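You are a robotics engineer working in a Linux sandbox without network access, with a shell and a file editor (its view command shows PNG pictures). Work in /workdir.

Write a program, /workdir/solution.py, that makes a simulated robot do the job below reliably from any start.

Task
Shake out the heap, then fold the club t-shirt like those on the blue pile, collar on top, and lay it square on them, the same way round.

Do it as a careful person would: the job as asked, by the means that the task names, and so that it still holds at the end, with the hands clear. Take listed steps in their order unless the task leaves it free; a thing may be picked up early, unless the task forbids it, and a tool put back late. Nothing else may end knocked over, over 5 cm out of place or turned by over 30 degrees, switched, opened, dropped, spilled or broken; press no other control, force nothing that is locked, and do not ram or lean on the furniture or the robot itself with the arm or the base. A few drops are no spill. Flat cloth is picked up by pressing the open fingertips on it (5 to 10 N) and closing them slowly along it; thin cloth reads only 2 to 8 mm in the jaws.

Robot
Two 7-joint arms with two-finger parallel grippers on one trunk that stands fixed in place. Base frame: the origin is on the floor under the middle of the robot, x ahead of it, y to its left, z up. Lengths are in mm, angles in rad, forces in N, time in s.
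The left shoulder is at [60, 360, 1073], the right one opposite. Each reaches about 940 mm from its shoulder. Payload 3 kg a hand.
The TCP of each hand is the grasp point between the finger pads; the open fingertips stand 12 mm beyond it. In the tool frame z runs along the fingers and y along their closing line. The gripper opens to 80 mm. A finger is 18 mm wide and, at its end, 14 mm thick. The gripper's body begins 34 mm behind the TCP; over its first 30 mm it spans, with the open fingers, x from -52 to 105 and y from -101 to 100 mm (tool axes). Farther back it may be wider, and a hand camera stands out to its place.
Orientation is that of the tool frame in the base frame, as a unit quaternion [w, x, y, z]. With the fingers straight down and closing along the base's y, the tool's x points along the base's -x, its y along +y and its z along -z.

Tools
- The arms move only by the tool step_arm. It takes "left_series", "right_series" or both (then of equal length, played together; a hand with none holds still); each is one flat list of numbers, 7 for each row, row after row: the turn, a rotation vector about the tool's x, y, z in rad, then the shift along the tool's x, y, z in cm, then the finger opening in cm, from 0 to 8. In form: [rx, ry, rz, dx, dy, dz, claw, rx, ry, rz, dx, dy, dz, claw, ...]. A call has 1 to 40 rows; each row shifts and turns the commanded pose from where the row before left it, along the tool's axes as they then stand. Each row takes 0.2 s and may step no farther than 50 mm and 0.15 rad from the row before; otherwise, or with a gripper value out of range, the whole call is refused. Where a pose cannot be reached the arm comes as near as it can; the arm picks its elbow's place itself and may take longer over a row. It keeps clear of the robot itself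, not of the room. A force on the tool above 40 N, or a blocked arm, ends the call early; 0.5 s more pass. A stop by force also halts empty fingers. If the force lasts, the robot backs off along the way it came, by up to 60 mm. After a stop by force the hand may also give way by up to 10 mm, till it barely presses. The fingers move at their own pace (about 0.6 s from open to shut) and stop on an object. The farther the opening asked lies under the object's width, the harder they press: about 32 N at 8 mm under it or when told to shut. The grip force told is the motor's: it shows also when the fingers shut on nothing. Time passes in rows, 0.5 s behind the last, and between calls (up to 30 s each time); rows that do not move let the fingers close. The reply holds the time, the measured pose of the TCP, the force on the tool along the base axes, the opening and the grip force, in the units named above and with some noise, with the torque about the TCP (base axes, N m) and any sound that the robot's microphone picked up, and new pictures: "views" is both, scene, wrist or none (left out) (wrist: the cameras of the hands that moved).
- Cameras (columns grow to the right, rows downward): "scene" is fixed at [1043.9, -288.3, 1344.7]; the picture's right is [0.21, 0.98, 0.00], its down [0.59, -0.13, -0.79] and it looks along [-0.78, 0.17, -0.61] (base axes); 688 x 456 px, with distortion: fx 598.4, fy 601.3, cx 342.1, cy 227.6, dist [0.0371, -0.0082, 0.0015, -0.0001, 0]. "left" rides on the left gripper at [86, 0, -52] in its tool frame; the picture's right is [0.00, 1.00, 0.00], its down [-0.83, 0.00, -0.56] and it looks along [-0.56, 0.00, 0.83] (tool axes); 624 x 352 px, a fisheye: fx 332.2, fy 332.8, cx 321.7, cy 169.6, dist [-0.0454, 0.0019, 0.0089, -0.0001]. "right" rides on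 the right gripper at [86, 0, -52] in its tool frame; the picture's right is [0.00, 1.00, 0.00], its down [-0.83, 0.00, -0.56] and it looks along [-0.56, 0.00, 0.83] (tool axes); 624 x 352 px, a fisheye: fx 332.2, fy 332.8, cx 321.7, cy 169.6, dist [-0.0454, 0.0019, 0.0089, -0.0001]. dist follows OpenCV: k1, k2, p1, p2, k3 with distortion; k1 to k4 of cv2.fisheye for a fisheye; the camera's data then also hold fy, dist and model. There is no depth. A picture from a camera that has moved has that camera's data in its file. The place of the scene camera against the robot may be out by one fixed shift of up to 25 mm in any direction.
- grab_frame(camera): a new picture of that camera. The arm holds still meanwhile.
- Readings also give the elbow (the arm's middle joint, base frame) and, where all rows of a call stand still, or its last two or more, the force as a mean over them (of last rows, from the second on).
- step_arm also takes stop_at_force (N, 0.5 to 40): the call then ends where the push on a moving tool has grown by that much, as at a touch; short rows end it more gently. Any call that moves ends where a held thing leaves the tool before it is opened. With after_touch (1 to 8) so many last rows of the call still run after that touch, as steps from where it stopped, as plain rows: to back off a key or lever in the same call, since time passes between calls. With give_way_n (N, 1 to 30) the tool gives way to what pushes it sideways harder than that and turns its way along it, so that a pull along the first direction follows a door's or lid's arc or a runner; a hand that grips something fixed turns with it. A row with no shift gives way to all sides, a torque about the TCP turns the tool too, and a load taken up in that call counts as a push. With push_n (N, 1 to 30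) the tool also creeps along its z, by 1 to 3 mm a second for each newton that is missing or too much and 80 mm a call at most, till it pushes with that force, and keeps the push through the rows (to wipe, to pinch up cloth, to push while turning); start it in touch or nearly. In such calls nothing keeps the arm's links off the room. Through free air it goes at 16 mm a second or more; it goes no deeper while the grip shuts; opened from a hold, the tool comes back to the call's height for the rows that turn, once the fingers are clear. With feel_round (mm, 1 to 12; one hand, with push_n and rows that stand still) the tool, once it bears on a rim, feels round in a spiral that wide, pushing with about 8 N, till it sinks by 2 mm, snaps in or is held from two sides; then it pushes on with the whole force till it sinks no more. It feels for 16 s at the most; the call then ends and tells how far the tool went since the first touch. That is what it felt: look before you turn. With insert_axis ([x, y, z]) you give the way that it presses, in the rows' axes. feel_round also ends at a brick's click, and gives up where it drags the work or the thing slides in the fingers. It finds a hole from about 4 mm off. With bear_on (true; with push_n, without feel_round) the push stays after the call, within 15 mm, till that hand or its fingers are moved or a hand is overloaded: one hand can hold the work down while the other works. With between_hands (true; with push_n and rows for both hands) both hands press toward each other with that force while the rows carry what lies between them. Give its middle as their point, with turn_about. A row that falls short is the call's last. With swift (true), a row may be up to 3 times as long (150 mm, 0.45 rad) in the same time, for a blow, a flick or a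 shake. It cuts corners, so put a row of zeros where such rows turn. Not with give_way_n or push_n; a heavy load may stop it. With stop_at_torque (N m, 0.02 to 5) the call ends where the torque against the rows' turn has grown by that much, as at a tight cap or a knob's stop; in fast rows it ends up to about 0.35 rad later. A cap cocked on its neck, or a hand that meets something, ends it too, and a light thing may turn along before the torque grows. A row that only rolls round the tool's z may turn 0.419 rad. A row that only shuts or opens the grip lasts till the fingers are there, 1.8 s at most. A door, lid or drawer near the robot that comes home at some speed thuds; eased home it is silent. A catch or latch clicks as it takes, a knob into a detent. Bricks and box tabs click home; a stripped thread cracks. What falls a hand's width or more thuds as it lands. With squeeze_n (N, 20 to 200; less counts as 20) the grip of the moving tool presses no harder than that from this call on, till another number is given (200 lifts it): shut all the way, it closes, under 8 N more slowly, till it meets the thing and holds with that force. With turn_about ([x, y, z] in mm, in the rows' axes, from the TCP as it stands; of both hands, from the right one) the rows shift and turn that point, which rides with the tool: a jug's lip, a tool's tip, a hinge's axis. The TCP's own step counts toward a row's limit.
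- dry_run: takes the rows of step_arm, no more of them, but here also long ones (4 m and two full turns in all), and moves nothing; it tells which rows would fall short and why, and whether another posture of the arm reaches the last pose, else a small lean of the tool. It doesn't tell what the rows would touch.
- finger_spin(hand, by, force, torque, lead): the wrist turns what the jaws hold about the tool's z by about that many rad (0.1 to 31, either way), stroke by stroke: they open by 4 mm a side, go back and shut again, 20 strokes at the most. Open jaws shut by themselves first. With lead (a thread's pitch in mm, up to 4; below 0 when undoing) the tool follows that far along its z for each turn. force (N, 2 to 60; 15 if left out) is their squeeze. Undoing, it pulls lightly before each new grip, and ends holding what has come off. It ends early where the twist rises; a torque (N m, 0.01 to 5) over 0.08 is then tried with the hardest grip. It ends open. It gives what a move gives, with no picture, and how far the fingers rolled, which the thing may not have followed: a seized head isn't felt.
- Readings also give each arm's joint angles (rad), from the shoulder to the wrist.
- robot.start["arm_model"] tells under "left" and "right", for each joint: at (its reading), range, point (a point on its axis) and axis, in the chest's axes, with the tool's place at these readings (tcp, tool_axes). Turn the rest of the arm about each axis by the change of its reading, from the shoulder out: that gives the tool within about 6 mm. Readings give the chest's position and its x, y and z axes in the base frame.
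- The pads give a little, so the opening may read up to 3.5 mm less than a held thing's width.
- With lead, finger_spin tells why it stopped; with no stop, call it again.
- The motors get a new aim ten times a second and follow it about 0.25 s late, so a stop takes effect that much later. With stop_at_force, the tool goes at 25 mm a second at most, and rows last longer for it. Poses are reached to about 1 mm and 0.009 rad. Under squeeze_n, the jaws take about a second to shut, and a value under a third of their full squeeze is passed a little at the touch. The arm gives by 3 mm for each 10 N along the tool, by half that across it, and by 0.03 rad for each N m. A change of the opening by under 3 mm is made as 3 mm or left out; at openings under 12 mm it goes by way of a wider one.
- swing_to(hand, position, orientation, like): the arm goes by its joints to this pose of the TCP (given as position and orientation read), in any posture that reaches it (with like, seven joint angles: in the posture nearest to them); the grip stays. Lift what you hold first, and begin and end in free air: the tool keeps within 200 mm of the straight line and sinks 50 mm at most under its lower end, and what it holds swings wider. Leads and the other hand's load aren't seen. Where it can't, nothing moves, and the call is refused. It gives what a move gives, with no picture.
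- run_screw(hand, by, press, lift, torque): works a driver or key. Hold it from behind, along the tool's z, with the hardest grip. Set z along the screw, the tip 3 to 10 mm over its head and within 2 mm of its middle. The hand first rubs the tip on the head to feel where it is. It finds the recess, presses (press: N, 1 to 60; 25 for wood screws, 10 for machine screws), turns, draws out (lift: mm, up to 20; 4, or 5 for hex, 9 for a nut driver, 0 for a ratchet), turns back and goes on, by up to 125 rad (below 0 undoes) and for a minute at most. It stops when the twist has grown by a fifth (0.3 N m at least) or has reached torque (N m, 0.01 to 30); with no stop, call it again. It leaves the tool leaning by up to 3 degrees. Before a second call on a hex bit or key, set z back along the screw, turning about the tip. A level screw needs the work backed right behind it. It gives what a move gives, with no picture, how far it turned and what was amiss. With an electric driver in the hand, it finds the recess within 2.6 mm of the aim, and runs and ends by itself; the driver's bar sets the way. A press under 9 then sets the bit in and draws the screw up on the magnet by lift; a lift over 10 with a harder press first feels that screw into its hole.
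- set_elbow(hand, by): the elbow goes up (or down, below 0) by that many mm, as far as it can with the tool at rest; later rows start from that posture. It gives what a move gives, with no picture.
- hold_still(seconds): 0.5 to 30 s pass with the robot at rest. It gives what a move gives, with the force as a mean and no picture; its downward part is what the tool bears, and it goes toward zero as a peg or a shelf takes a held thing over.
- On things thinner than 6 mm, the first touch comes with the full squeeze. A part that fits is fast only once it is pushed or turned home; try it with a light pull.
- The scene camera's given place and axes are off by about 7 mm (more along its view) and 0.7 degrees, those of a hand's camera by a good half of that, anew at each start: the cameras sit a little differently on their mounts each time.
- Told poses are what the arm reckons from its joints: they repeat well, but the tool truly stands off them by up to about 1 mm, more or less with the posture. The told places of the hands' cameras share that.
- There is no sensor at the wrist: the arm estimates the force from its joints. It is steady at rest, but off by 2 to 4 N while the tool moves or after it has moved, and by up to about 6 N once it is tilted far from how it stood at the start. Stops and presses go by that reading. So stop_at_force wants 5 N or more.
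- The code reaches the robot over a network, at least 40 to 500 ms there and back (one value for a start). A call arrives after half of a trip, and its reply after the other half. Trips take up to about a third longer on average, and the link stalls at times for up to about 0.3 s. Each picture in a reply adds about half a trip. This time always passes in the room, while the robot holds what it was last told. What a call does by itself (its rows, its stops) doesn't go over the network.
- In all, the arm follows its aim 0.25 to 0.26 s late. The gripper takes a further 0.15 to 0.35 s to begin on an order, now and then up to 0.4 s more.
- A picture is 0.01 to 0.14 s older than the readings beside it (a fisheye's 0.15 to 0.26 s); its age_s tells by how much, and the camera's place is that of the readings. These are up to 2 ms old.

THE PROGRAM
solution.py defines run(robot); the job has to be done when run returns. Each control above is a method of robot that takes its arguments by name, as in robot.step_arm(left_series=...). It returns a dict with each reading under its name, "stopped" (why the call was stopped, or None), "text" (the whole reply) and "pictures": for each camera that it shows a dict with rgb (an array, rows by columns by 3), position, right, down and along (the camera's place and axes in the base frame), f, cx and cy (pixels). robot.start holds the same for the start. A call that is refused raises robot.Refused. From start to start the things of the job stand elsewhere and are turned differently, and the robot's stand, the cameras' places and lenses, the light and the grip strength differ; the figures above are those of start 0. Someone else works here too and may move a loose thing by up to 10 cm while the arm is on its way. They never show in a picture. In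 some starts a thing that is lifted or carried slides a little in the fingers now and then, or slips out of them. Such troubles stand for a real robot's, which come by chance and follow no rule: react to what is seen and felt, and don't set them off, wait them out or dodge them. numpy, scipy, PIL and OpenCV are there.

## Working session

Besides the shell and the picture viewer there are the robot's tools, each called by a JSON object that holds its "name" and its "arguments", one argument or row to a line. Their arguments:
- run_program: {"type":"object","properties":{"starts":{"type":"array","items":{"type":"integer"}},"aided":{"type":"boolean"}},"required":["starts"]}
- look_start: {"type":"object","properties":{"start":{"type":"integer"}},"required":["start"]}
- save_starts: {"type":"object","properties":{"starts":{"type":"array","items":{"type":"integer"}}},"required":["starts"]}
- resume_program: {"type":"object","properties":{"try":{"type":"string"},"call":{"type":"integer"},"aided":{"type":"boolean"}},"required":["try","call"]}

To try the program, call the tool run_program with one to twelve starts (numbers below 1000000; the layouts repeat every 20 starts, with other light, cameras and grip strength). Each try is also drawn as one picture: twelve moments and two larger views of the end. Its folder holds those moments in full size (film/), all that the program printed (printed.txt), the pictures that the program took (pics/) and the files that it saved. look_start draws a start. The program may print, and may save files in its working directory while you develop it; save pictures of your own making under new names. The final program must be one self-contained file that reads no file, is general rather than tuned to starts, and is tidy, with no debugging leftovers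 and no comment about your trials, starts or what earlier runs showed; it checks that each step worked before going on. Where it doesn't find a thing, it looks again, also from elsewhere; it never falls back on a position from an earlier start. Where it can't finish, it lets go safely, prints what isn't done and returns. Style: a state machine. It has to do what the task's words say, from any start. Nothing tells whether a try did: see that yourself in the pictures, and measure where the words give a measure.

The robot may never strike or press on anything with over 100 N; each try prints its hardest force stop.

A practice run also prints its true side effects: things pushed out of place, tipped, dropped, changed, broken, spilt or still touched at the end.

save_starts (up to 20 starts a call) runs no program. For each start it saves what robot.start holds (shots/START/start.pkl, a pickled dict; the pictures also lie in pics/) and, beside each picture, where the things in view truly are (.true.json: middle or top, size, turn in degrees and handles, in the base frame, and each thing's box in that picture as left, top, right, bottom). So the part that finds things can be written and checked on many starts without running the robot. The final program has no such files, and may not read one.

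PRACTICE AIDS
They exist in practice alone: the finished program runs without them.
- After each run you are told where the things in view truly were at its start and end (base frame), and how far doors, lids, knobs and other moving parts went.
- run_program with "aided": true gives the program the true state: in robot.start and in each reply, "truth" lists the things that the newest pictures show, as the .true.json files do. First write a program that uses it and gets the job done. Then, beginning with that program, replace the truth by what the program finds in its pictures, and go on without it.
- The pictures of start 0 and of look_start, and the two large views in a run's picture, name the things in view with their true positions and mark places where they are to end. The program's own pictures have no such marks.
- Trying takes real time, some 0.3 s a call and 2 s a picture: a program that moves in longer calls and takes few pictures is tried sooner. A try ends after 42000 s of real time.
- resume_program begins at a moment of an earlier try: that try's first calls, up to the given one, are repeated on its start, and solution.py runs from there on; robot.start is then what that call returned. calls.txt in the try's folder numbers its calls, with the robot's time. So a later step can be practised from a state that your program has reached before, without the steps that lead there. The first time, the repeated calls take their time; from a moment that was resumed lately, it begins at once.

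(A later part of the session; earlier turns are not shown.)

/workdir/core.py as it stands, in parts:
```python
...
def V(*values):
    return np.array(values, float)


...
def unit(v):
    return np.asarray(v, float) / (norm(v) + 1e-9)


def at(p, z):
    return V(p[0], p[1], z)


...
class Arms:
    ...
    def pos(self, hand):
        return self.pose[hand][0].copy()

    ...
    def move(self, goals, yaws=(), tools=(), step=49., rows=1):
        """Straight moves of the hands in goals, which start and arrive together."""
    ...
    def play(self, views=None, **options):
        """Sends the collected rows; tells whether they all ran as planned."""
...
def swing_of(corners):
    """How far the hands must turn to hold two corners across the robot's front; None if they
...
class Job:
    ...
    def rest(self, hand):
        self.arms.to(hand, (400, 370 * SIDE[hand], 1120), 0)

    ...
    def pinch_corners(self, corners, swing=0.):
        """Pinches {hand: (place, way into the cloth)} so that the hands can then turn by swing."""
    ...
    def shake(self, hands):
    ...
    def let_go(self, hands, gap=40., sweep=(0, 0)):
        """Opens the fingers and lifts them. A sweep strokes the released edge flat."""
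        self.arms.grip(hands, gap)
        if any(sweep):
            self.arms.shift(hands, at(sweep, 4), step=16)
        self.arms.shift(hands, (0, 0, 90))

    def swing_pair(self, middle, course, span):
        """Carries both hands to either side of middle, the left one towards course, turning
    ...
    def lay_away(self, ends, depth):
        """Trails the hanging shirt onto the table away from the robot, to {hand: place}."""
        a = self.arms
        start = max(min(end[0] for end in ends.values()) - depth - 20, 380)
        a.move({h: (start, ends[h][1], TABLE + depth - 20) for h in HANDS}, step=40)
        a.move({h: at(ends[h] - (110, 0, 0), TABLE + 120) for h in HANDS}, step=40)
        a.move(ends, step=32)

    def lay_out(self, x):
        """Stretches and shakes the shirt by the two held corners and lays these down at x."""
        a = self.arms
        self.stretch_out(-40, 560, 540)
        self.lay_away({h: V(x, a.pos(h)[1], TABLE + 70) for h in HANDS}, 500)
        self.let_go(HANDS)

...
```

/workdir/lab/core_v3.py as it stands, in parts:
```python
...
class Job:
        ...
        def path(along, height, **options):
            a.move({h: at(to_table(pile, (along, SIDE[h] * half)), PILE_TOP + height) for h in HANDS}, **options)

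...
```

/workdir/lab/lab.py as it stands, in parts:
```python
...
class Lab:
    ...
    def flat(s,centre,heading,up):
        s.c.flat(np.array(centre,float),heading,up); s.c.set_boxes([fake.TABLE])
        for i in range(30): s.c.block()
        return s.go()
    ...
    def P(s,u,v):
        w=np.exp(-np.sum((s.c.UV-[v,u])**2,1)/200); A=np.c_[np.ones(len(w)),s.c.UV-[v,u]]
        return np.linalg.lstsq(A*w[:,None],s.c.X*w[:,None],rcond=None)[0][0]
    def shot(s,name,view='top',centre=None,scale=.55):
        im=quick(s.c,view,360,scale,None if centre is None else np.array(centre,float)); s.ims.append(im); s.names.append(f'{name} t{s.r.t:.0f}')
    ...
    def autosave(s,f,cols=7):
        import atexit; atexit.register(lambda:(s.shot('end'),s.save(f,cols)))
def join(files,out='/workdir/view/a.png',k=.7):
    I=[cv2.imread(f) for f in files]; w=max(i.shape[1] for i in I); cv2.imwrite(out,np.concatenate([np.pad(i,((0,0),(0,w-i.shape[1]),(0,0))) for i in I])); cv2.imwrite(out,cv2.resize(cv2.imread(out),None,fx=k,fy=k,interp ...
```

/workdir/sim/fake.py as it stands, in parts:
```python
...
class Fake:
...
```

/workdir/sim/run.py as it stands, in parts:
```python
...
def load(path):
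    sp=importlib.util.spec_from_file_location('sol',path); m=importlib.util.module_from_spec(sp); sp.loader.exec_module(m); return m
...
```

View /workdir/view/a.png

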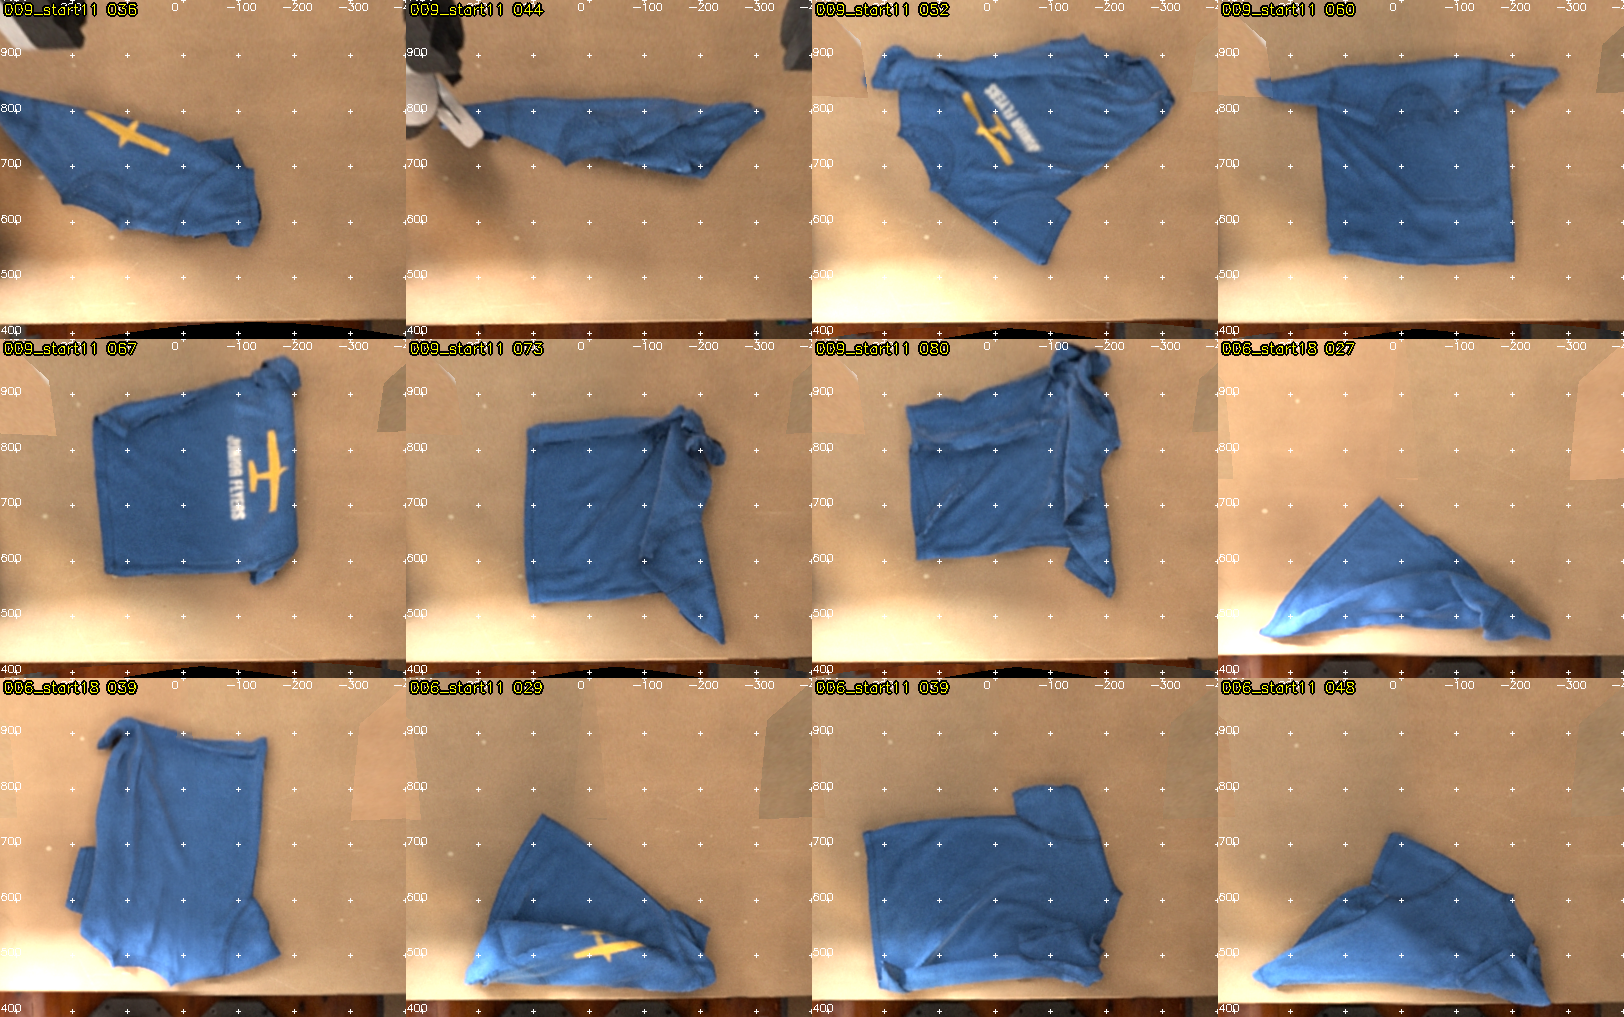

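```bash
cd /workdir; cat sim/fake.py; cat lab/lab.py; cat tools/geo.py tools/mont.py
```

```text
"""Stand-in for the simulated robot, on my own cloth model."""
import numpy as np, cv2, pickle, json, os, sys, collections
sys.path.insert(0,'/workdir/tools')
from scipy.spatial.transform import Rotation as Rot
from cloth import *; from kin import *; from geo import project
HANDS=('left','right'); BL=0.012
CAM_P=np.array([86.,0,-52]); CAM_R=np.array([[0,1,0],[-.8273,0,-.5617],[-.5617,0,.8273]]).T
def Rz(a): return rodr(np.array([0,0,1.]),a)
def texture(P):
    top=P['neck'][1]; T=np.zeros((2,560,700,3),np.uint8); T[:]=(50,92,146); px=lambda L:np.int32([(350+a,top-b) for a,b in L]); f=T[0]
    for L in([(-75,142),(0,135),(75,142),(75,156),(0,163),(-75,156)],[(-4,120),(4,120),(7,140),(4,190),(-4,190),(-7,140)],[(-28,188),(0,182),(28,188),(28,197),(-28,197)]): cv2.fillPoly(f,[px(L)],(215,170,65))
    t=np.zeros((30,230),np.uint8); cv2.putText(t,'HARBOUR FLYERS',(2,24),0,.85,255,3); t=cv2.resize(t,(180,28))[::-1]; f[int(top)-238:int(top)-210,260:440][t>100]=(205,205,205)
    for k,d in((0,P['fd']),(1,P['bd'])): cv2.ellipse(T[k],(350,int(top)),(int(P['neck'][0]+11),int(d+11)),0,180,360,(42,76,120),10)
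    return T
def boxmesh(c,R,hf,step=25):
    V=[];T=[];n0=0
    for a in range(3):
        b,d=(a+1)%3,(a+2)%3; nb,nd=int(2*hf[b]/step)+2,int(2*hf[d]/step)+2
        for sg in(-1,1):
            G=np.zeros((nb,nd,3)); G[...,a]=sg*hf[a]; G[...,b]=np.linspace(-hf[b],hf[b],nb)[:,None]; G[...,d]=np.linspace(-hf[d],hf[d],nd)
            I=np.arange(nb*nd).reshape(nb,nd)+n0; n0+=nb*nd; V.append(G.reshape(-1,3))
            T+=[np.c_[I[:-1,:-1].ravel(),I[1:,:-1].ravel(),I[1:,1:].ravel()],np.c_[I[:-1,:-1].ravel(),I[1:,1:].ravel(),I[:-1,1:].ravel()]]
    return np.concatenate(V)@R.T+c,np.concatenate(T)
class Hand: pass
class Refused(Exception): pass
class Fake:
    Refused=Refused
    def __init__(s,start=0,seed=0,out=None,cloth=None,slip=0.,**kw):
        s.rng=np.random.default_rng(seed*100+start); s.c=cloth or Cloth(**kw); s.out=out; s.t=0.; s.calls=0; s.film=[]; s.warn=collections.OrderedDict(); s.slip=slip; s.awake_t=0; s.snap=[]
        d=s.d=pickle.load(open(f'/workdir/shots/{start%20}/start.pkl','rb')); s.tex=texture(s.c.pat); s.rays={}; s.calm=0; s.lat=s.rng.uniform(.05,.5); s.slide={}
        B=[t for c in('left','scene') for t in json.load(open(f'/workdir/shots/{start%20}/pics/000_{c}.true.json'))['things'] if t['name']=='folded club t-shirt' and t['centre'][2]>780][0]
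        s.board=np.array([B['centre'][0]-2.5,B['centre'][1]+.5,np.radians(B['yaw']+89)]); s.home=s.board.copy(); s.H={}; s.gain=s.rng.uniform(.75,1.2)*s.rng.uniform(.93,1.07,3)
        for h in HANDS:
            a=s.H[h]=Hand(); a.q=np.array(d[h+'_joint angles']); a.p,a.R=np.array(d[h+'_position']),np.diag([-1.,1,-1]); a.cmd=(a.p.copy(),a.R.copy()); a.aim=a.cmd
            a.hist=collections.deque([(a.p,a.R)]*31,31); a.gap=a.gcmd=80.; a.gh=collections.deque([80.]*42,42); a.held=None; a.F=np.zeros(3); a.press=0; a.bias=np.zeros(3); a.stack=0
            a.ce=(s.rng.normal(0,2.2,3),Rot.from_rotvec(s.rng.normal(0,.004,3)).as_matrix())
        if out: os.makedirs(out,exist_ok=True)
    def heap(s,seed,at=(630,-210)):
        c=s.c; f=f'/workdir/sim/heaps/{len(c.UV)}_{seed}.npy'; r=np.random.default_rng(seed); c.set_boxes([TABLE]); A=c.A
        if not os.path.exists(f):
            c.flat(np.array([800,100]),r.uniform(0,360),r.random()<.6); g=np.linalg.norm(c.UV-c.UV[r.integers(len(c.UV))]*[.7,.7]-[0,70],axis=1)<14; A.W[g]=0
            for i in range(200): A.KV[g,:3]=[0,0,.35*(i<130)]; c.block()
            while c.X[g,2].min()>860: A.KV[g,:3]=[.1*np.cos(i/15),.1*np.sin(i/15),-.3]; i+=1; c.block()
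            A.W[:]=1
            for i in range(130): c.block()
            os.makedirs(os.path.dirname(f),exist_ok=True); np.save(f,c.X)
        X=np.load(f); m=np.r_[X[:,:2].mean(0),0]; c.set((X-m)@Rz(s.rng.uniform(0,6.28)).T+np.r_[at,0]); s.begin()
    def begin(s): s.start=s.reply(('scene','left','right')); s.start['arm_model']=s.d['arm_model']
    def pile_boxes(s):
        R=Rz(s.board[2]); c=s.board[:2]
        return [(np.r_[c,747.5],R,np.array([150,130,7.5])),(np.r_[c,775],R,np.array([120,102,20.]))]
    def hand_boxes(s,a):
        g=a.gap/2+7
        return [(a.p+a.R@c,a.R,np.array(hf,float)) for c,hf in(([0,g,-11],[9,7,23]),([0,-g,-11],[9,7,23]),([0,0,-67],[30,100,33]),([68,0,-58],[36,22,22]),([0,0,-190],[45,45,90]))]
    def support(s,P):
        l=(P[:,:2]-s.board[:2])@Rz(s.board[2])[:2,:2]; z=np.where((P[:,0]>430)&(P[:,0]<1200)&(P[:,1]>-520)&(P[:,1]<730),740.,0)
        z=np.where((np.abs(l)<[144,124]).all(1),755,z); return np.where((np.abs(l)<[120,102]).all(1),795,z)
    def say(s,k,v=''):
        if k not in s.warn: s.warn[k]=f't={s.t:.1f} {v}'; print('   !!',k,s.warn[k])
    def tick(s):
        c=s.c; A=c.A; X=c.X; B=[TABLE,FLOOR]; near=False; b0=s.board.copy()
        for h,a in s.H.items():
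            a.hist.append(a.aim); a.gh.append(a.gcmd); old=s.hand_boxes(a); Hs=list(a.hist)[:21:4]
            p=np.mean([x[0] for x in Hs],0); U,_,Vt=np.linalg.svd(sum(x[1] for x in Hs)); R=U@Vt; g=a.gap/2+7; a.F=np.zeros(3); a.press=0
            if p[2]<900:
                tips=p+np.array([[x,y,12] for y in(g,-g) for x in(-9,9)])@R.T; sup=s.support(tips); mid=tips.reshape(2,2,3).mean(1)
                for k in range(2):
                    if a.held is None: a.stack=min(20,1.2*np.sum((np.linalg.norm(X[:,:2]-mid[k,:2],axis=1)<22)&(X[:,2]<mid[k,2]+30))/6.)
                    sup[2*k:2*k+2]+=a.stack if a.held is None else 1
                pen=(sup-tips[:,2]).max(); a.press=pen
                if pen>0: p=p+[0,0,pen]; a.F[2]=pen/.3
                if pen>12: s.say('pressed hard '+h,pen)
                body=p+np.array([[x,y,-34] for x in(-52,30) for y in(-100,0,100)]+[[105,-25,-34],[105,25,-34],[112,0,-70]])@R.T
                if (s.support(body)>body[:,2]).any(): s.say('hand body hits '+h,np.round(p))
                for t in tips:
                    if t[2]<754:
                        Rb=Rz(s.board[2])[:2,:2]; l=(t[:2]-s.board[:2])@Rb; q=np.array([150,130])-np.abs(l)
                        if q.min()>0:
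                            k=np.argmin(q); n=-np.sign(l[k])*Rb[:,k]; r=t[:2]-s.board[:2]; d=n*q[k]; key=(h,round(float((t-p)@R[:,1])),round(float((t-p)@R[:,0])))
                            if key in s.slide and s.slide[key][0]>s.t-.02: tg=Rb[:,1-k]; d=d+tg*np.clip(l[1-k]-s.slide[key][1][1-k],-.6*q[k],.6*q[k])
                            J=np.array([-r[1],r[0]]); f=np.linalg.solve(np.eye(2)+np.outer(J,J)/110**2,d); s.board+=np.r_[f,J@f/110**2]
                            s.slide[key]=(s.t,(t[:2]-s.board[:2])@Rz(s.board[2])[:2,:2])
            a.p,a.R=p,R; g0=a.gap; want=a.gh[0]; L=(X-p)@R
            if want<g0-.01 and a.held is None and a.gcmd<12 and g0>14:
                flat=a.press>-4 and p[2]<900; S=(np.abs(L[:,0])<12)&(np.abs(L[:,1])<g0/2+(11 if flat else 1))&(L[:,2]>-34)&(L[:,2]<(40 if flat else 13))&(A.W>0)
                if S.any(): a.held=np.where(S)[0]; a.L0=L[S]; a.g0=g0; a.flat=flat; A.W[S]=0; a.gmin=float(np.clip(S.sum()/(g0+20)*13,2,25)); a.grip=a.L0; a.opening=False
            floor=a.gmin if a.held is not None else 0; a.gap=max(g0+np.clip(want-g0,-1.6,1.6),floor)
            if a.held is not None:
                if a.gap>g0+.01 and a.gap>a.gmin+5 or s.slip and a.gap<=floor and s.rng.random()<s.slip*BL:
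                    if a.gap<=g0: print('   (slipped)',h,s.t)
                    A.W[a.held]=1; a.held=None; a.free_t=s.t
                else:
                    T=a.L0.copy(); k=min(1,(a.gap+5)/(a.g0+5)); f=a.g0/2+2; y=np.abs(T[:,1])
                    if a.flat:
                        k=max(k,.25); ridge=np.maximum(f-y,0)*np.sqrt(1-k*k); T[:,1]=np.sign(T[:,1])*(np.minimum(y,f)*k+np.maximum(y-f,0)); T[:,2]-=ridge
                    else: T[:,1]*=max(k,.3)
                    A.KV[a.held,:3]=(p+T@R.T-X[a.held])/12
                    m=np.isin(c.E,a.held); k=m[:,0]!=m[:,1]; e=c.E[k]; sg=np.where(m[k,0],1,-1)[:,None]; d=(X[e[:,1]]-X[e[:,0]])*sg; l=np.linalg.norm(d,axis=1)
                    a.F+=((np.maximum(l-c.EL[k],0)/l)[:,None]*d).sum(0)*.3; near=True
            if ((np.abs(L[:,0])<120)&(np.abs(L[:,1])<120)&(L[:,2]<40)).any():
                near=True
                for k,(o,n) in enumerate(zip(old,s.hand_boxes(a))):
                    if k>=2 or a.held is None and (p[2]>=900 or a.press<-25): B.append((o[0],n[1],n[2]+2,n[0]-o[0],.5))
        mv=np.r_[s.board[:2]-b0[:2],0]; B+=[(c0-mv,R,hf+1.1,mv,.7) for c0,R,hf in s.pile_boxes()]
        s.calm=0 if near or np.abs(mv).max()>0 and (np.linalg.norm(X[:,:2]-s.board[:2],axis=1)<200).any() else s.calm+1
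        if s.calm<60: c.set_boxes(B); c.block(); s.awake_t+=BL
        else: A.V[:]=0
        s.t+=BL
        if s.out and int(s.t/1.5)>=len(s.film): s.film.append(s.overview())
    def wait(s,t):
        for i in range(int(round(t/BL))): s.tick()
    def plan(s,kw):
        out={}
        for h in HANDS:
            if kw.get(h+'_series') is not None:
                p,R=s.H[h].cmd; q=s.H[h].q; out[h]=[]; rows=np.array(kw[h+'_series'],float).reshape(-1,7); k=3 if kw.get('swift') else 1
                if not 0<len(rows)<=40: raise Refused('rows')
                for r in rows:
                    if not kw.get('dry') and(np.linalg.norm(r[3:6])>5*k+1e-6 or np.linalg.norm(r[:3])>.15*k+1e-6 or not 0<=r[6]<=8): raise Refused(f'row too long {r}')
                    p=p+R@r[3:6]*10; R=R@Rot.from_rotvec(r[:3]).as_matrix(); q0=q; q,ep,er=ARMS[h].ik(q,p,R); got=(p,R) if ep<2 and er<.02 else ARMS[h].fk(q)[:2]
                    out[h].append((got,r[6]*10,q,(p,R),ep,er,np.abs(q-q0).max(),np.linalg.norm(r[3:6])*10))
        if len({len(v) for v in out.values()})!=1: raise Refused('lengths')
        return out
    def step_arm(s,**kw):
        P=s.plan(kw); s.wait(s.lat/2); stop=None; F0={h:s.H[h].F.copy() for h in P}; n=len(next(iter(P.values()))); sf=kw.get('stop_at_force'); off={h:np.zeros(3) for h in P}
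        if kw.get('push_n'):
            for i in range(250):
                for h in P:
                    a=s.H[h]; d=np.clip((kw['push_n']-a.F[2])*.03,-.2,.2)*a.R[:,2]; off[h]+=d; a.aim=(a.aim[0]+d,a.aim[1])
                s.tick()
                if all(abs(s.H[h].F[2]-kw['push_n'])<2 for h in P): break
        for k in range(n):
            m=int(max([17]+[P[h][k][6]/2.2/BL for h in P]+[P[h][k][7]/25/BL for h in P if sf])); A0={h:s.H[h].aim for h in P}; rv={}
            for h in P:
                got,g,q,cmd,ep,er,_,l=P[h][k]; a=s.H[h]; a.q=q; a.cmd=(got[0]+off[h],got[1]); rv[h]=Rot.from_matrix(A0[h][1].T@got[1]).as_rotvec()
                if l<.3 and abs(g-a.gcmd)>3 and np.abs(rv[h]).max()<.004: m=max(m,int((.5+abs(g-a.gap)/133)/BL))
                a.gcmd=g
                if ep>4 or er>.04: s.say(f'short {h} call {s.calls+1}',f'row {k} by {ep:.0f} mm {er:.2f} rad at {np.round(cmd[0])} q {np.round(q,2)}')
            cl=clearance(s.H['left'].q,s.H['right'].q)
            if cl<15: s.say(f'arms close call {s.calls+1}',f'row {k} {cl:.0f}')
            for h in P:
                b=ARMS[h].balls(s.H[h].q)
                if (b[:,1]-b[:,3]).min()<-560 or (b[:,1]+b[:,3]).max()>760: s.say(f'shelf {h} call {s.calls+1}',f'row {k}')
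            for j in range(1,m+1):
                for h in P: s.H[h].aim=(A0[h][0]+(P[h][k][0][0]+off[h]-A0[h][0])*j/m,A0[h][1]@rodr(rv[h]/(np.linalg.norm(rv[h])+1e-12),np.linalg.norm(rv[h])*j/m))
                s.tick()
                for h in P:
                    f=np.linalg.norm(s.H[h].F-F0[h])
                    if sf and f>sf: stop=f'stopped in row {k+1} ({h} hand): the force on the tool changed by as much as was asked'
                    if np.linalg.norm(s.H[h].F)>40: stop=f'stopped in row {k+1} ({h} hand): the force on the tool passed its limit'; s.say('force stop',h)
                if stop: break
            if stop:
                for h in P: a=s.H[h]; a.aim=a.cmd=(a.p.copy(),a.R.copy())
                break
        s.wait(.5); v=kw.get('views'); r=s.reply((['scene'] if v in('scene','both') else [])+(list(P) if v in('wrist','both') else [])); r['stopped']=stop; return r
    def swing_to(s,hand,position,orientation,like):
        a=s.H[hand]; w,x,y,z=orientation; R=Rot.from_quat([x,y,z,w]).as_matrix(); p=np.array(position); a.q,e,_=ARMS[hand].ik(like,p,R,80); print('   swing_to',hand,np.round(a.q,2),e); a.cmd=a.aim=(p,R); s.wait(3); return s.reply([])
    def dry_run(s,**kw):
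        P=s.plan(dict(kw,dry=True)); return {'text':str({h:[k for k,r in enumerate(v) if r[4]>3] for h,v in P.items()})}
    def grab_frame(s,camera): s.wait(s.lat/2); return s.reply([camera])
    def hold_still(s,seconds): s.wait(seconds+s.lat/2); return s.reply([])
    def reply(s,cams):
        r={'stopped':None,'text':'','t':round(s.t,1),'pictures':{}}; s.calls+=s.t>0
        for h,a in s.H.items():
            q=Rot.from_matrix(a.R).as_quat(); r.update({h+'_position':np.round(a.p+s.rng.normal(0,.3,3),1).tolist(),h+'_orientation':np.round(q[[3,0,1,2]],3).tolist(),h+'_contact_force':np.round(a.F+s.rng.normal(0,1.5,3),1).tolist(),h+'_finger_gap':round(a.gap,1),h+'_grip_force':30. if a.gcmd<a.gap-1 or a.gcmd==0 else 0.,h+'_joint angles':np.round(a.q,3).tolist()})
        for k in cams:
            cam=dict(s.d['pictures'][k]); true=dict(cam)
            if k!='scene':
                a=s.H[k]
                for D,p,R in((cam,a.p+a.R@CAM_P,a.R@CAM_R),(true,a.p+a.R@(CAM_P+a.ce[0]),a.R@CAM_R@a.ce[1])): D.update(position=p,right=R[:,0],down=R[:,1],along=R[:,2])
            cam['rgb']=s.render(true,k); r['pictures'][k]=cam
            if s.out: cv2.imwrite(f'{s.out}/{s.calls:03d}_{k}.png',cam['rgb'][...,::-1]); json.dump({a:(b.tolist() if isinstance(b,np.ndarray) else b) for a,b in cam.items() if a!='rgb'},open(f'{s.out}/{s.calls:03d}_{k}.json','w'))
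        X=s.c.X; K=s.c.key; f=lambda v:np.round(v).tolist()
        r['truth']=[{'name':'club t-shirt','centre':f(X.mean(0)),'top_z':f(X[:,2].max()),'own_corners':[f(X[K[k]]) for k in('hem-','hem+','tip+','tip-')],'neck':f((X[K['neck+']]+X[K['neck-']])/2)},{'name':'shirt board','centre':f(np.r_[s.board[:2],747]),'yaw':float(np.degrees(s.board[2])-90)}]
        s.snap.append(X.astype(np.float32))
        if s.t>0: s.wait(s.lat/2*(1+len(cams)))
        return r
    def render(s,cam,name,size=None):
        ht,wd=size or cam['rgb'].shape[:2]; c=s.c; A=c.A; X=c.X; V=[X]; T=[c.T]; col=[np.zeros((len(c.T),3))]; n=len(X); eye=np.asarray(cam['position']); pb=s.pile_boxes()
        M=[(pb[0],(95,103,108)),((pb[1][0],pb[1][1],pb[1][2]),(-1,0,0))]
        for h,a in s.H.items():
            hb=s.hand_boxes(a); M+=[(b,(70,68,70)) for b in hb[:2]]+[((a.p+a.R@[0,sg*(a.gap/2+20),-28],a.R,np.array([9,12,12.])),(190,190,195)) for sg in(-1,1)]
            if h!=name:
                M+=[(b,(205,203,205)) for b in hb[2:]]; P=ARMS[h].fk(a.q)[2]
                for u,v in((P[0],P[2]),(P[3],P[4]),(P[4],P[6])):
                    z=(v-u)/np.linalg.norm(v-u); x=np.cross(z,[.1,.2,.97]); x/=np.linalg.norm(x); M.append((((u+v)/2,np.c_[x,np.cross(z,x),z],np.array([48,48,np.linalg.norm(v-u)/2+45])),(215,213,215)))
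        for b,k in M: v,t=boxmesh(*b); V.append(v); T.append(t+n); n+=len(v); col.append(np.tile(k,(len(t),1)))
        V,T,col=map(np.concatenate,(V,T,col)); A.RP[:n,:2]=project(cam,V); A.RP[:n,2]=np.linalg.norm(V-eye,axis=1); A.RT3[:T.size]=T.ravel(); Z=A.ZB[:ht*wd]; Z[:]=[0,0,1e9,-1]; c.raster(len(T),wd,ht)
        if name not in s.rays:
            u,v=np.meshgrid((np.arange(wd)-cam['cx'])/cam['f'],(np.arange(ht)-cam['cy'])/cam['fy']); r=np.hypot(u,v)+1e-9; k=cam['dist']; th=r.copy()
            for i in range(6): th=r/(1+k[0]*th**2+k[1]*th**4+(k[2]*th**6+k[3]*th**8 if cam['model']=='fisheye' else 0))
            if cam['model']!='fisheye': th=np.arctan(th)
            s.rays[name]=np.stack([u/r*np.sin(th),v/r*np.sin(th),np.cos(th)],-1).reshape(-1,3)
        D=s.rays[name]@np.array([cam['right'],cam['down'],cam['along']]); d=(740-eye[2])/np.minimum(D[:,2],-1e-6); P=eye+D*d[:,None]; on=(P[:,0]>430)&(P[:,0]<1200)&(P[:,1]>-520)&(P[:,1]<730)
        im=np.where(on[:,None],[185.,142,100],np.where(D[:,2:]<-.4,[110.,55,25],[85,88,95])); k=np.where((Z[:,3]>=0)&((Z[:,2]<d)|~on))[0]; t=Z[k,3].astype(int); w=np.c_[1-Z[k,0]-Z[k,1],Z[k,:2]]
        N=np.cross(V[T[:,1]]-V[T[:,0]],V[T[:,2]]-V[T[:,0]]); N/=np.linalg.norm(N,axis=1)[:,None]+1e-9; n=N[t]; rgb=col[t].astype(float); cl=t<len(c.T); inside=(n*D[k]).sum(1)>0; n[inside]*=-1
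        uv=(c.UV[c.T[t[cl]]]*w[cl,:,None]).sum(1); rgb[cl]=s.tex[((c.TP[t[cl]]<0)|inside[cl]).astype(int),np.clip(uv[:,1],0,559).astype(int),(uv[:,0]+350).astype(int)]
        m=rgb[:,0]<0; l=((V[T[t[m]]]*w[m,:,None]).sum(1)-pb[1][0])@pb[1][1]; rgb[m]=s.tex[0,(l[:,0]+c.pat['neck'][1]-122).astype(int),(350-l[:,1]).astype(int)]
        im[k]=rgb*(.62+.4*np.clip(n@[-.3,.3,.9],-.5,1))[:,None]; dep=np.minimum(np.where(on,d,3000),Z[:,2]).reshape(ht,wd).astype(np.float32); dep=np.minimum(dep,3000)
        ao=1-.4*np.clip(cv2.GaussianBlur(np.clip(dep-cv2.erode(dep,np.ones((5,5)))-6,0,15),(0,0),1.5)/15,0,1); im=cv2.GaussianBlur((im.reshape(ht,wd,3)*ao[...,None]*s.gain).astype(np.float32),(0,0),.9)
        return np.clip(im+s.rng.normal(0,2.5,im.shape),0,255).astype(np.uint8)
    def overview(s):
        e=np.array([1500,0,1750.]); a=np.array([620,0,900.])-e; a/=np.linalg.norm(a); r=np.array([0,1.,0])
        im=s.render(dict(position=e,along=a,right=r,down=np.cross(a,r),f=330,fy=330,cx=160,cy=130,dist=[0]*5,model='radial'),'over',(260,320))[...,::-1].copy(); return im
    def score(s):
        X=s.c.X; l=(X[:,:2]-s.board[:2])@Rz(s.board[2])[:2,:2]; K=s.c.key; d=s.board-s.home
        return dict(t=round(s.t),awake=round(s.awake_t),lo=np.round(l.min(0)+[122,107.5]).tolist(),hi=np.round(l.max(0)-[122,107.5]).tolist(),z=np.round([X[:,2].min()-795,X[:,2].max()-795]).tolist(),neck=np.round((l[K['neck+']]+l[K['neck-']])/2).tolist(),board=np.round([d[0],d[1],np.degrees(d[2])]).tolist())
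    def save_film(s,path,cols=8,a=0,b=None,n=40):
        from mont import mont
        I=list(range(len(s.film)))[int(a/1.5):None if b is None else int(b/1.5)]; I=I[::(len(I)+n-1)//n]; mont([s.film[i] for i in I],path,cols,.75,[f'{i*1.5:.0f}' for i in I])
import sys,time; sys.path[:0]=['/workdir/sim','/workdir/tools','/workdir']
import fake; from fake import Fake, quick, pickle, np, cv2
from mont import mont
import importlib.util
def load(path):
    sp=importlib.util.spec_from_file_location('sol',path); m=importlib.util.module_from_spec(sp); sp.loader.exec_module(m); return m
class Lab:
    def __init__(s,m,c=16.,h=17.,start=0,seed=0,board=(610,525,0),**kw):
        s.r=Fake(start,seed,None,h=h,c=c,seam=.6,comp=.12,**kw); s.c=s.r.c; s.m=m; s.ims=[]; s.names=[]
        if board: s.r.board[:]=[board[0],board[1],np.radians(board[2])]
    def flat(s,centre,heading,up):
        s.c.flat(np.array(centre,float),heading,up); s.c.set_boxes([fake.TABLE])
        for i in range(30): s.c.block()
        return s.go()
    def go(s):
        s.r.begin(); s.job=s.m.Job(s.r); s.a=s.job.arms; return s.job,s.a
    def P(s,u,v):
        w=np.exp(-np.sum((s.c.UV-[v,u])**2,1)/200); A=np.c_[np.ones(len(w)),s.c.UV-[v,u]]
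        return np.linalg.lstsq(A*w[:,None],s.c.X*w[:,None],rcond=None)[0][0]
    def shot(s,name,view='top',centre=None,scale=.55):
        im=quick(s.c,view,360,scale,None if centre is None else np.array(centre,float)); s.ims.append(im); s.names.append(f'{name} t{s.r.t:.0f}')
    def box(s,pose,size=(244,215),scale=.55):
        p=s.m.to_table(np.array(pose,float),s.m.rectangle(size))-pose[:2]; cv2.polylines(s.ims[-1],[np.int32(180-p[:,::-1]*scale)],True,(0,0,255),1)
    def save(s,f,cols=6): mont(s.ims,f,cols,1,s.names)
    def autosave(s,f,cols=7):
        import atexit; atexit.register(lambda:(s.shot('end'),s.save(f,cols)))
def join(files,out='/workdir/view/a.png',k=.7):
    I=[cv2.imread(f) for f in files]; w=max(i.shape[1] for i in I); cv2.imwrite(out,np.concatenate([np.pad(i,((0,0),(0,w-i.shape[1]),(0,0))) for i in I])); cv2.imwrite(out,cv2.resize(cv2.imread(out),None,fx=k,fy=k,interpolation=cv2.INTER_AREA))
import numpy as np, cv2, json, pickle
def project(cam, P):
    P=np.asarray(P,float); d=P-np.asarray(cam['position'])
    x=d@np.asarray(cam['right']); y=d@np.asarray(cam['down']); z=d@np.asarray(cam['along'])
    k=cam['dist']
    if cam['model']=='fisheye':
        r=np.hypot(x,y)+1e-9; th=np.arctan2(r,z); t2=th*th
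        s=th*(1+t2*(k[0]+t2*(k[1]+t2*(k[2]+t2*k[3]))))/r
        u,v=x*s,y*s; ok=th<1.25
    else:
        zz=np.maximum(z,1e-3); a,b=x/zz,y/zz; r2=a*a+b*b; g=1+r2*(k[0]+r2*(k[1]+r2*k[4]))
        u=a*g+2*k[2]*a*b+k[3]*(r2+2*a*a); v=b*g+k[2]*(r2+2*b*b)+2*k[3]*a*b; ok=(z>1)&(r2<1.2)
    U=np.where(ok,cam['f']*u+cam['cx'],-1e4); V=np.where(ok,cam['fy']*v+cam['cy'],-1e4)
    return np.stack([U,V],-1)
def ortho(cam,z=740,x0=250,x1=1150,y0=-700,y1=800,s=2.0):
    # picture: up = +x, left = +y
    xs=np.arange(x1,x0,-s); ys=np.arange(y1,y0,-s)
    X,Y=np.meshgrid(xs,ys,indexing='ij')
    uv=project(cam,np.stack([X,Y,np.full_like(X,z)],-1)).astype(np.float32)
    return cv2.remap(np.ascontiguousarray(cam['rgb'][...,::-1]),uv[...,0],uv[...,1],cv2.INTER_LINEAR)
def grid(im,x1=1150,y1=800,s=2.0,step=100):
    im=im.copy()
    for x in range(0,1500,step):
        r=int((x1-x)/s)
        if 0<=r<im.shape[0]:
            cv2.putText(im,str(x),(0,r),0,0.35,(255,255,255),1)
            for y in range(-1000,1000,step):
                c=int((y1-y)/s); cv2.drawMarker(im,(c,r),(255,255,255),0,5,1)
    for y in range(-1000,1000,step):
        c=int((y1-y)/s); cv2.putText(im,str(y),(c-12,10),0,0.35,(255,255,255),1)
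    return im
def load(png):
    cam=json.load(open(png[:-4]+'.json')); cam['rgb']=cv2.imread(png)[...,::-1].copy(); return cam
import sys, cv2, numpy as np
def mont(files, out, cols, scale=1.0, labels=None):
    ims=[cv2.imread(f) if isinstance(f,str) else f for f in files]
    ims=[cv2.resize(i,None,fx=scale,fy=scale,interpolation=cv2.INTER_AREA if scale<1 else cv2.INTER_CUBIC) for i in ims]
    h=max(i.shape[0] for i in ims); w=max(i.shape[1] for i in ims)
    rows=(len(ims)+cols-1)//cols
    M=np.zeros((rows*h,cols*w,3),np.uint8)
    for k,i in enumerate(ims):
        y,x=k//cols*h,k%cols*w
        M[y:y+i.shape[0],x:x+i.shape[1]]=i
        t=labels[k] if labels else (files[k].split('/')[-1][:-4] if isinstance(files[k],str) else str(k))
        cv2.putText(M,str(t),(x+3,y+14),0,0.5,(0,0,0),3); cv2.putText(M,str(t),(x+3,y+14),0,0.5,(0,255,255),1)
    cv2.imwrite(out,M)
if __name__=='__main__':
    mont(sys.argv[4:],sys.argv[1],int(sys.argv[2]),float(sys.argv[3]))
```

```bash
cd /workdir; grep -n -E "own|fit|== " runs/009_start11/printed.txt | cut -c1-200; grep -n -E "own|corners" runs/006_start18/printed.txt runs/006_start11/printed.txt | cut -c1-260 | tail -20; python3 -c "
import json; d=json.load(open('shots/11/pics/000_scene.true.json'))
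for t in (d if isinstance(d,list) else d.get('things',d)): print(str(t)[:420])"
```

```text
21:== clear_table -> shake_out r183
23:  own [[558,-195,742],[634,-177,741],[656,-298,741],[578,-127,743],[730,-253,741]] 0.17
28:  own [[595,-165,742],[590,-189,771],[711,-44,744],[518,-115,745],[625,-53,760]] 0.28
29:== shake_out -> hang_from_tip r589
34:== hang_from_tip -> stretch_ends r1037
36:  own [[572,-115,742],[703,-42,759],[800,339,804],[601,-130,767],[627,150,742]] 0.4
42:== stretch_ends -> take_neighbour r1701
44:  own [[787,-311,746],[752,-136,745],[771,234,766],[803,-289,765],[716,-20,760]] 0.28
49:== take_neighbour -> spread r2257
51:  own [[806,-321,755],[890,-167,741],[861,219,753],[531,-82,749],[722,134,742]] 0.69
52:  fit 0.68 [ 951. -206.  134.] False up share 0.69
57:== spread -> spread r2831
59:  own [[536,-209,742],[555,120,743],[836,240,749],[854,-281,759],[786,-22,747]] 0.71
60:  fit 0.71 [523. -51.   4.] False down share 0.71
64:== spread -> spread r3383
66:  own [[818,102,760],[587,139,753],[658,-173,741],[900,-199,768],[752,-113,742]] 0.65
67:  fit 0.65 [671. 149. -85.] True down share 0.58
72:== spread -> spread r4034
74:  own [[553,107,742],[816,103,754],[775,-238,747],[459,-240,759],[652,-152,751]] 0.62
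75:  fit 0.69 [ 702.  216. -103.] True down share 0.62
79:== spread -> spread r4656
runs/006_start18/printed.txt:44:   own [[869, 160, 746], [891, -136, 748], [495, -156, 742], [580, 208, 744]] [474, 77, 742] 0.75
runs/006_start11/printed.txt:3:   own [[558, -195, 742], [634, -177, 741], [656, -298, 741], [578, -127, 743]] [730, -253, 741] 0.17
runs/006_start11/printed.txt:8:   own [[581, -155, 742], [600, -153, 763], [692, -116, 741], [509, -156, 743]] [702, -83, 755] 0.26
runs/006_start11/printed.txt:10:   own [[581, -155, 742], [600, -153, 762], [692, -116, 741], [509, -155, 743]] [702, -82, 755] 0.26
runs/006_start11/printed.txt:12:   own [[581, -155, 742], [599, -153, 762], [690, -114, 741], [518, -147, 745]] [689, -76, 753] 0.25
runs/006_start11/printed.txt:16:   own [[636, 37, 767], [684, 69, 744], [582, 65, 750], [557, -270, 743]] [529, -207, 742] 0.37
runs/006_start11/printed.txt:18:   own [[642, 33, 749], [682, 67, 740], [583, 66, 748], [557, -270, 743]] [530, -207, 742] 0.38
runs/006_start11/printed.txt:20:   own [[654, 37, 771], [656, 60, 758], [603, 70, 747], [557, -272, 748]] [537, -207, 745] 0.35
runs/006_start11/printed.txt:23:   own [[587, 84, 916], [592, 225, 1175], [579, 200, 1129], [558, -210, 1136]] [572, -93, 1151] 0.19
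runs/006_start11/printed.txt:28:   own [[763, 84, 742], [478, 198, 742], [513, 183, 741], [531, -188, 741]] [511, -90, 742] 0.48
runs/006_start11/printed.txt:30:   own [[763, 84, 742], [478, 198, 742], [513, 183, 741], [532, -188, 741]] [511, -90, 742] 0.48
runs/006_start11/printed.txt:32:   own [[759, 92, 779], [487, 199, 742], [519, 182, 741], [522, -180, 744]] [508, -92, 742] 0.42
runs/006_start11/printed.txt:35:   own [[632, 213, 1296], [580, 212, 1002], [576, -136, 912], [614, -168, 1208]] [609, -196, 1180] 0.11
runs/006_start11/printed.txt:40:   own [[504, 203, 770], [725, 238, 745], [793, -128, 741], [560, -158, 751]] [569, -212, 754] 0.72
runs/006_start11/printed.txt:42:   own [[504, 203, 770], [725, 235, 754], [793, -128, 741], [560, -158, 751]] [571, -206, 758] 0.72
runs/006_start11/printed.txt:44:   own [[499, 229, 753], [725, 233, 785], [788, -121, 741], [547, -157, 753]] [562, -194, 765] 0.7
runs/006_start11/printed.txt:47:   own [[543, 33, 1094], [615, 285, 1301], [597, 9, 1051], [630, -225, 1236]] [615, -223, 1205] 0.17
runs/006_start11/printed.txt:52:   own [[610, 61, 742], [485, 265, 747], [732, 6, 748], [526, -205, 752]] [573, -226, 742] 0.49
runs/006_start11/printed.txt:54:   own [[610, 61, 742], [485, 265, 747], [735, 5, 744], [525, -206, 752]] [573, -226, 742] 0.49
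runs/006_start11/printed.txt:56:   own [[610, 61, 742], [485, 265, 747], [729, 14, 777], [516, -207, 767]] [570, -214, 757] 0.46
{'name': 'club t-shirt', 'centre': [639.0, -200.0, 775.0], 'corners': [[611.0, -300.0, 746.0], [737.0, -266.0, 750.0], [677.0, -115.0, 750.0], [530.0, -132.0, 744.0]], 'top_z': 868.0, 'own_corners': [[558.0, -195.0, 742.0], [634.0, -177.0, 741.0], [656.0, -298.0, 741.0], [578.0, -127.0, 743.0]], 'lies_open': 0.17, 'neck': [730.0, -253.0, 741.0], 'box': [341, 329, 503, 457]}
{'name': 'parts box', 'centre': [461.0, -677.0, 972.0], 'size': [130.0, 80.0, 45.0], 'yaw': -177.0, 'tilt': 0, 'foot_top_z': [950.0, 995.0]}
{'name': 'parts box', 'centre': [452.0, -683.0, 1012.0], 'size': [110.0, 70.0, 35.0], 'yaw': -177.0, 'tilt': 0, 'foot_top_z': [995.0, 1030.0]}
{'name': 'parts box', 'centre': [462.0, -685.0, 1060.0], 'size': [90.0, 80.0, 60.0], 'yaw': -174.0, 'tilt': 0, 'foot_top_z': [1030.0, 1090.0]}
{'name': 'folded club t-shirt', 'centre': [656.0, 214.0, 786.0], 'size': [215.0, 244.0, 21.0], 'yaw': -98.0, 'tilt': 0, 'foot_top_z': [776.0, 796.0], 'box': [560, 203, 691, 348]}
{'name': 'folded club t-shirt', 'centre': [654.0, 211.0, 765.0], 'size': [215.0, 244.0, 21.0], 'yaw': -101.0, 'tilt': 0, 'foot_top_z': [753.0, 777.0], 'box': [558, 235, 691, 352]}
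{'name': 'shirt board', 'centre': [654.0, 216.0, 747.0], 'size': [260.0, 300.0, 15.0], 'yaw': -99.0, 'tilt': 0, 'foot_top_z': [740.0, 755.0], 'box': [515, 196, 692, 401]}
{'name': 'parts box', 'centre': [689.0, -678.0, 1002.0], 'size': [110.0, 70.0, 35.0], 'yaw': -179.0, 'tilt': 0, 'foot_top_z': [985.0, 1020.0]}
{'name': 'parts box', 'centre': [682.0, -683.0, 967.0], 'size': [110.0, 70.0, 35.0], 'yaw': -180.0, 'tilt': 0, 'foot_top_z': [950.0, 985.0]}
```

```bash
cd /workdir; cp core.py lab/core_v5.py; cat > lab/cal.py <<'E'
import sys; sys.path.insert(0,'/workdir/lab')
from lab import *
m=load('/workdir/lab/core_v5.py'); V=m.V
k=int(sys.argv[1]); c,mu,seam,comp=[(10,.3,.6,.12),(12,.5,.6,.12),(14,.25,1.,.3),(8,.3,1.,.3),(16,.5,.6,.12),(11,.15,1.,.4)][k]
L=Lab.__new__(Lab); L.r=Fake(0,0,None,h=17.,c=c,seam=seam,comp=comp,mu=mu); L.c=L.r.c; L.m=m; L.ims=[]; L.names=[]; L.r.board[:]=[610,525,0]
j,a=L.flat((680,-40),180,False); L.autosave(f'/workdir/view/cal{k}.png',6)
def cor(u,v,du,dv):
    p=L.P(u+du,v+dv)[:2]; q=L.P(u,v)[:2]; return p,m.unit(p-q)
def pair(A,B):
    A,B=sorted([A,B],key=lambda c:-c[0][1]); return {'left':A,'right':B}
p=pair(cor(350,268,-8,-20),cor(350,-268,-8,20)); j.pinch_corners(p); j.lay_out(835); a.play(); j.rest('left'); j.rest('right'); a.play(); L.shot(f'c{c} mu{mu}',centre=(700,-40,740))
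for n in range(2):
    best=None
    for s in(1,-1):
        p={'left':cor(0,180*s,14,-14*s),'right':cor(350,268*s,-8,-20*s)}; w=m.swing_of(p)
        if w is not None and (best is None or abs(w)<abs(best[0])): best=w,p
    p=best[1]; j.pinch_corners(p,best[0]); a.move({h:m.at(a.pos(h),870) for h in m.HANDS}); j.swing_pair(V(640,-50,1220),90,310)
    a.move({'left':(660,105,1230),'right':(660,-205,1310)}); j.shake(m.HANDS); L.shot('hang','x')
    j.lay_away({'left':V(830,105,830),'right':V(910,-205,830)},480); j.let_go(m.HANDS); a.play(); j.rest('left'); j.rest('right'); a.play(); L.shot('side',centre=(700,-40,740))
E
time (seq 0 5 | xargs -P2 -I{} python3 lab/cal.py {} 2>&1 | tail -20); python3 -c "
import sys; sys.path.insert(0,'lab'); from lab import *; join([f'view/cal{k}.png' for k in range(6)],k=.62)"
```

```text
   !! arms close call 7 t=27.9 row 13 1
   !! arms close call 8 t=31.3 row 0 0
   !! arms close call 7 t=27.9 row 13 3
   !! arms close call 8 t=31.3 row 0 2
   !! arms close call 7 t=27.9 row 13 7
   !! arms close call 8 t=31.3 row 0 5
   !! arms close call 7 t=27.9 row 13 7
   !! arms close call 8 t=31.3 row 0 4
   !! arms close call 7 t=27.9 row 13 -0
   !! arms close call 8 t=31.3 row 0 1
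   !! arms close call 7 t=27.9 row 13 9
   !! arms close call 8 t=31.1 row 0 5
real	3m37.999s
user	6m28.004s
sys	0m0.741s
```

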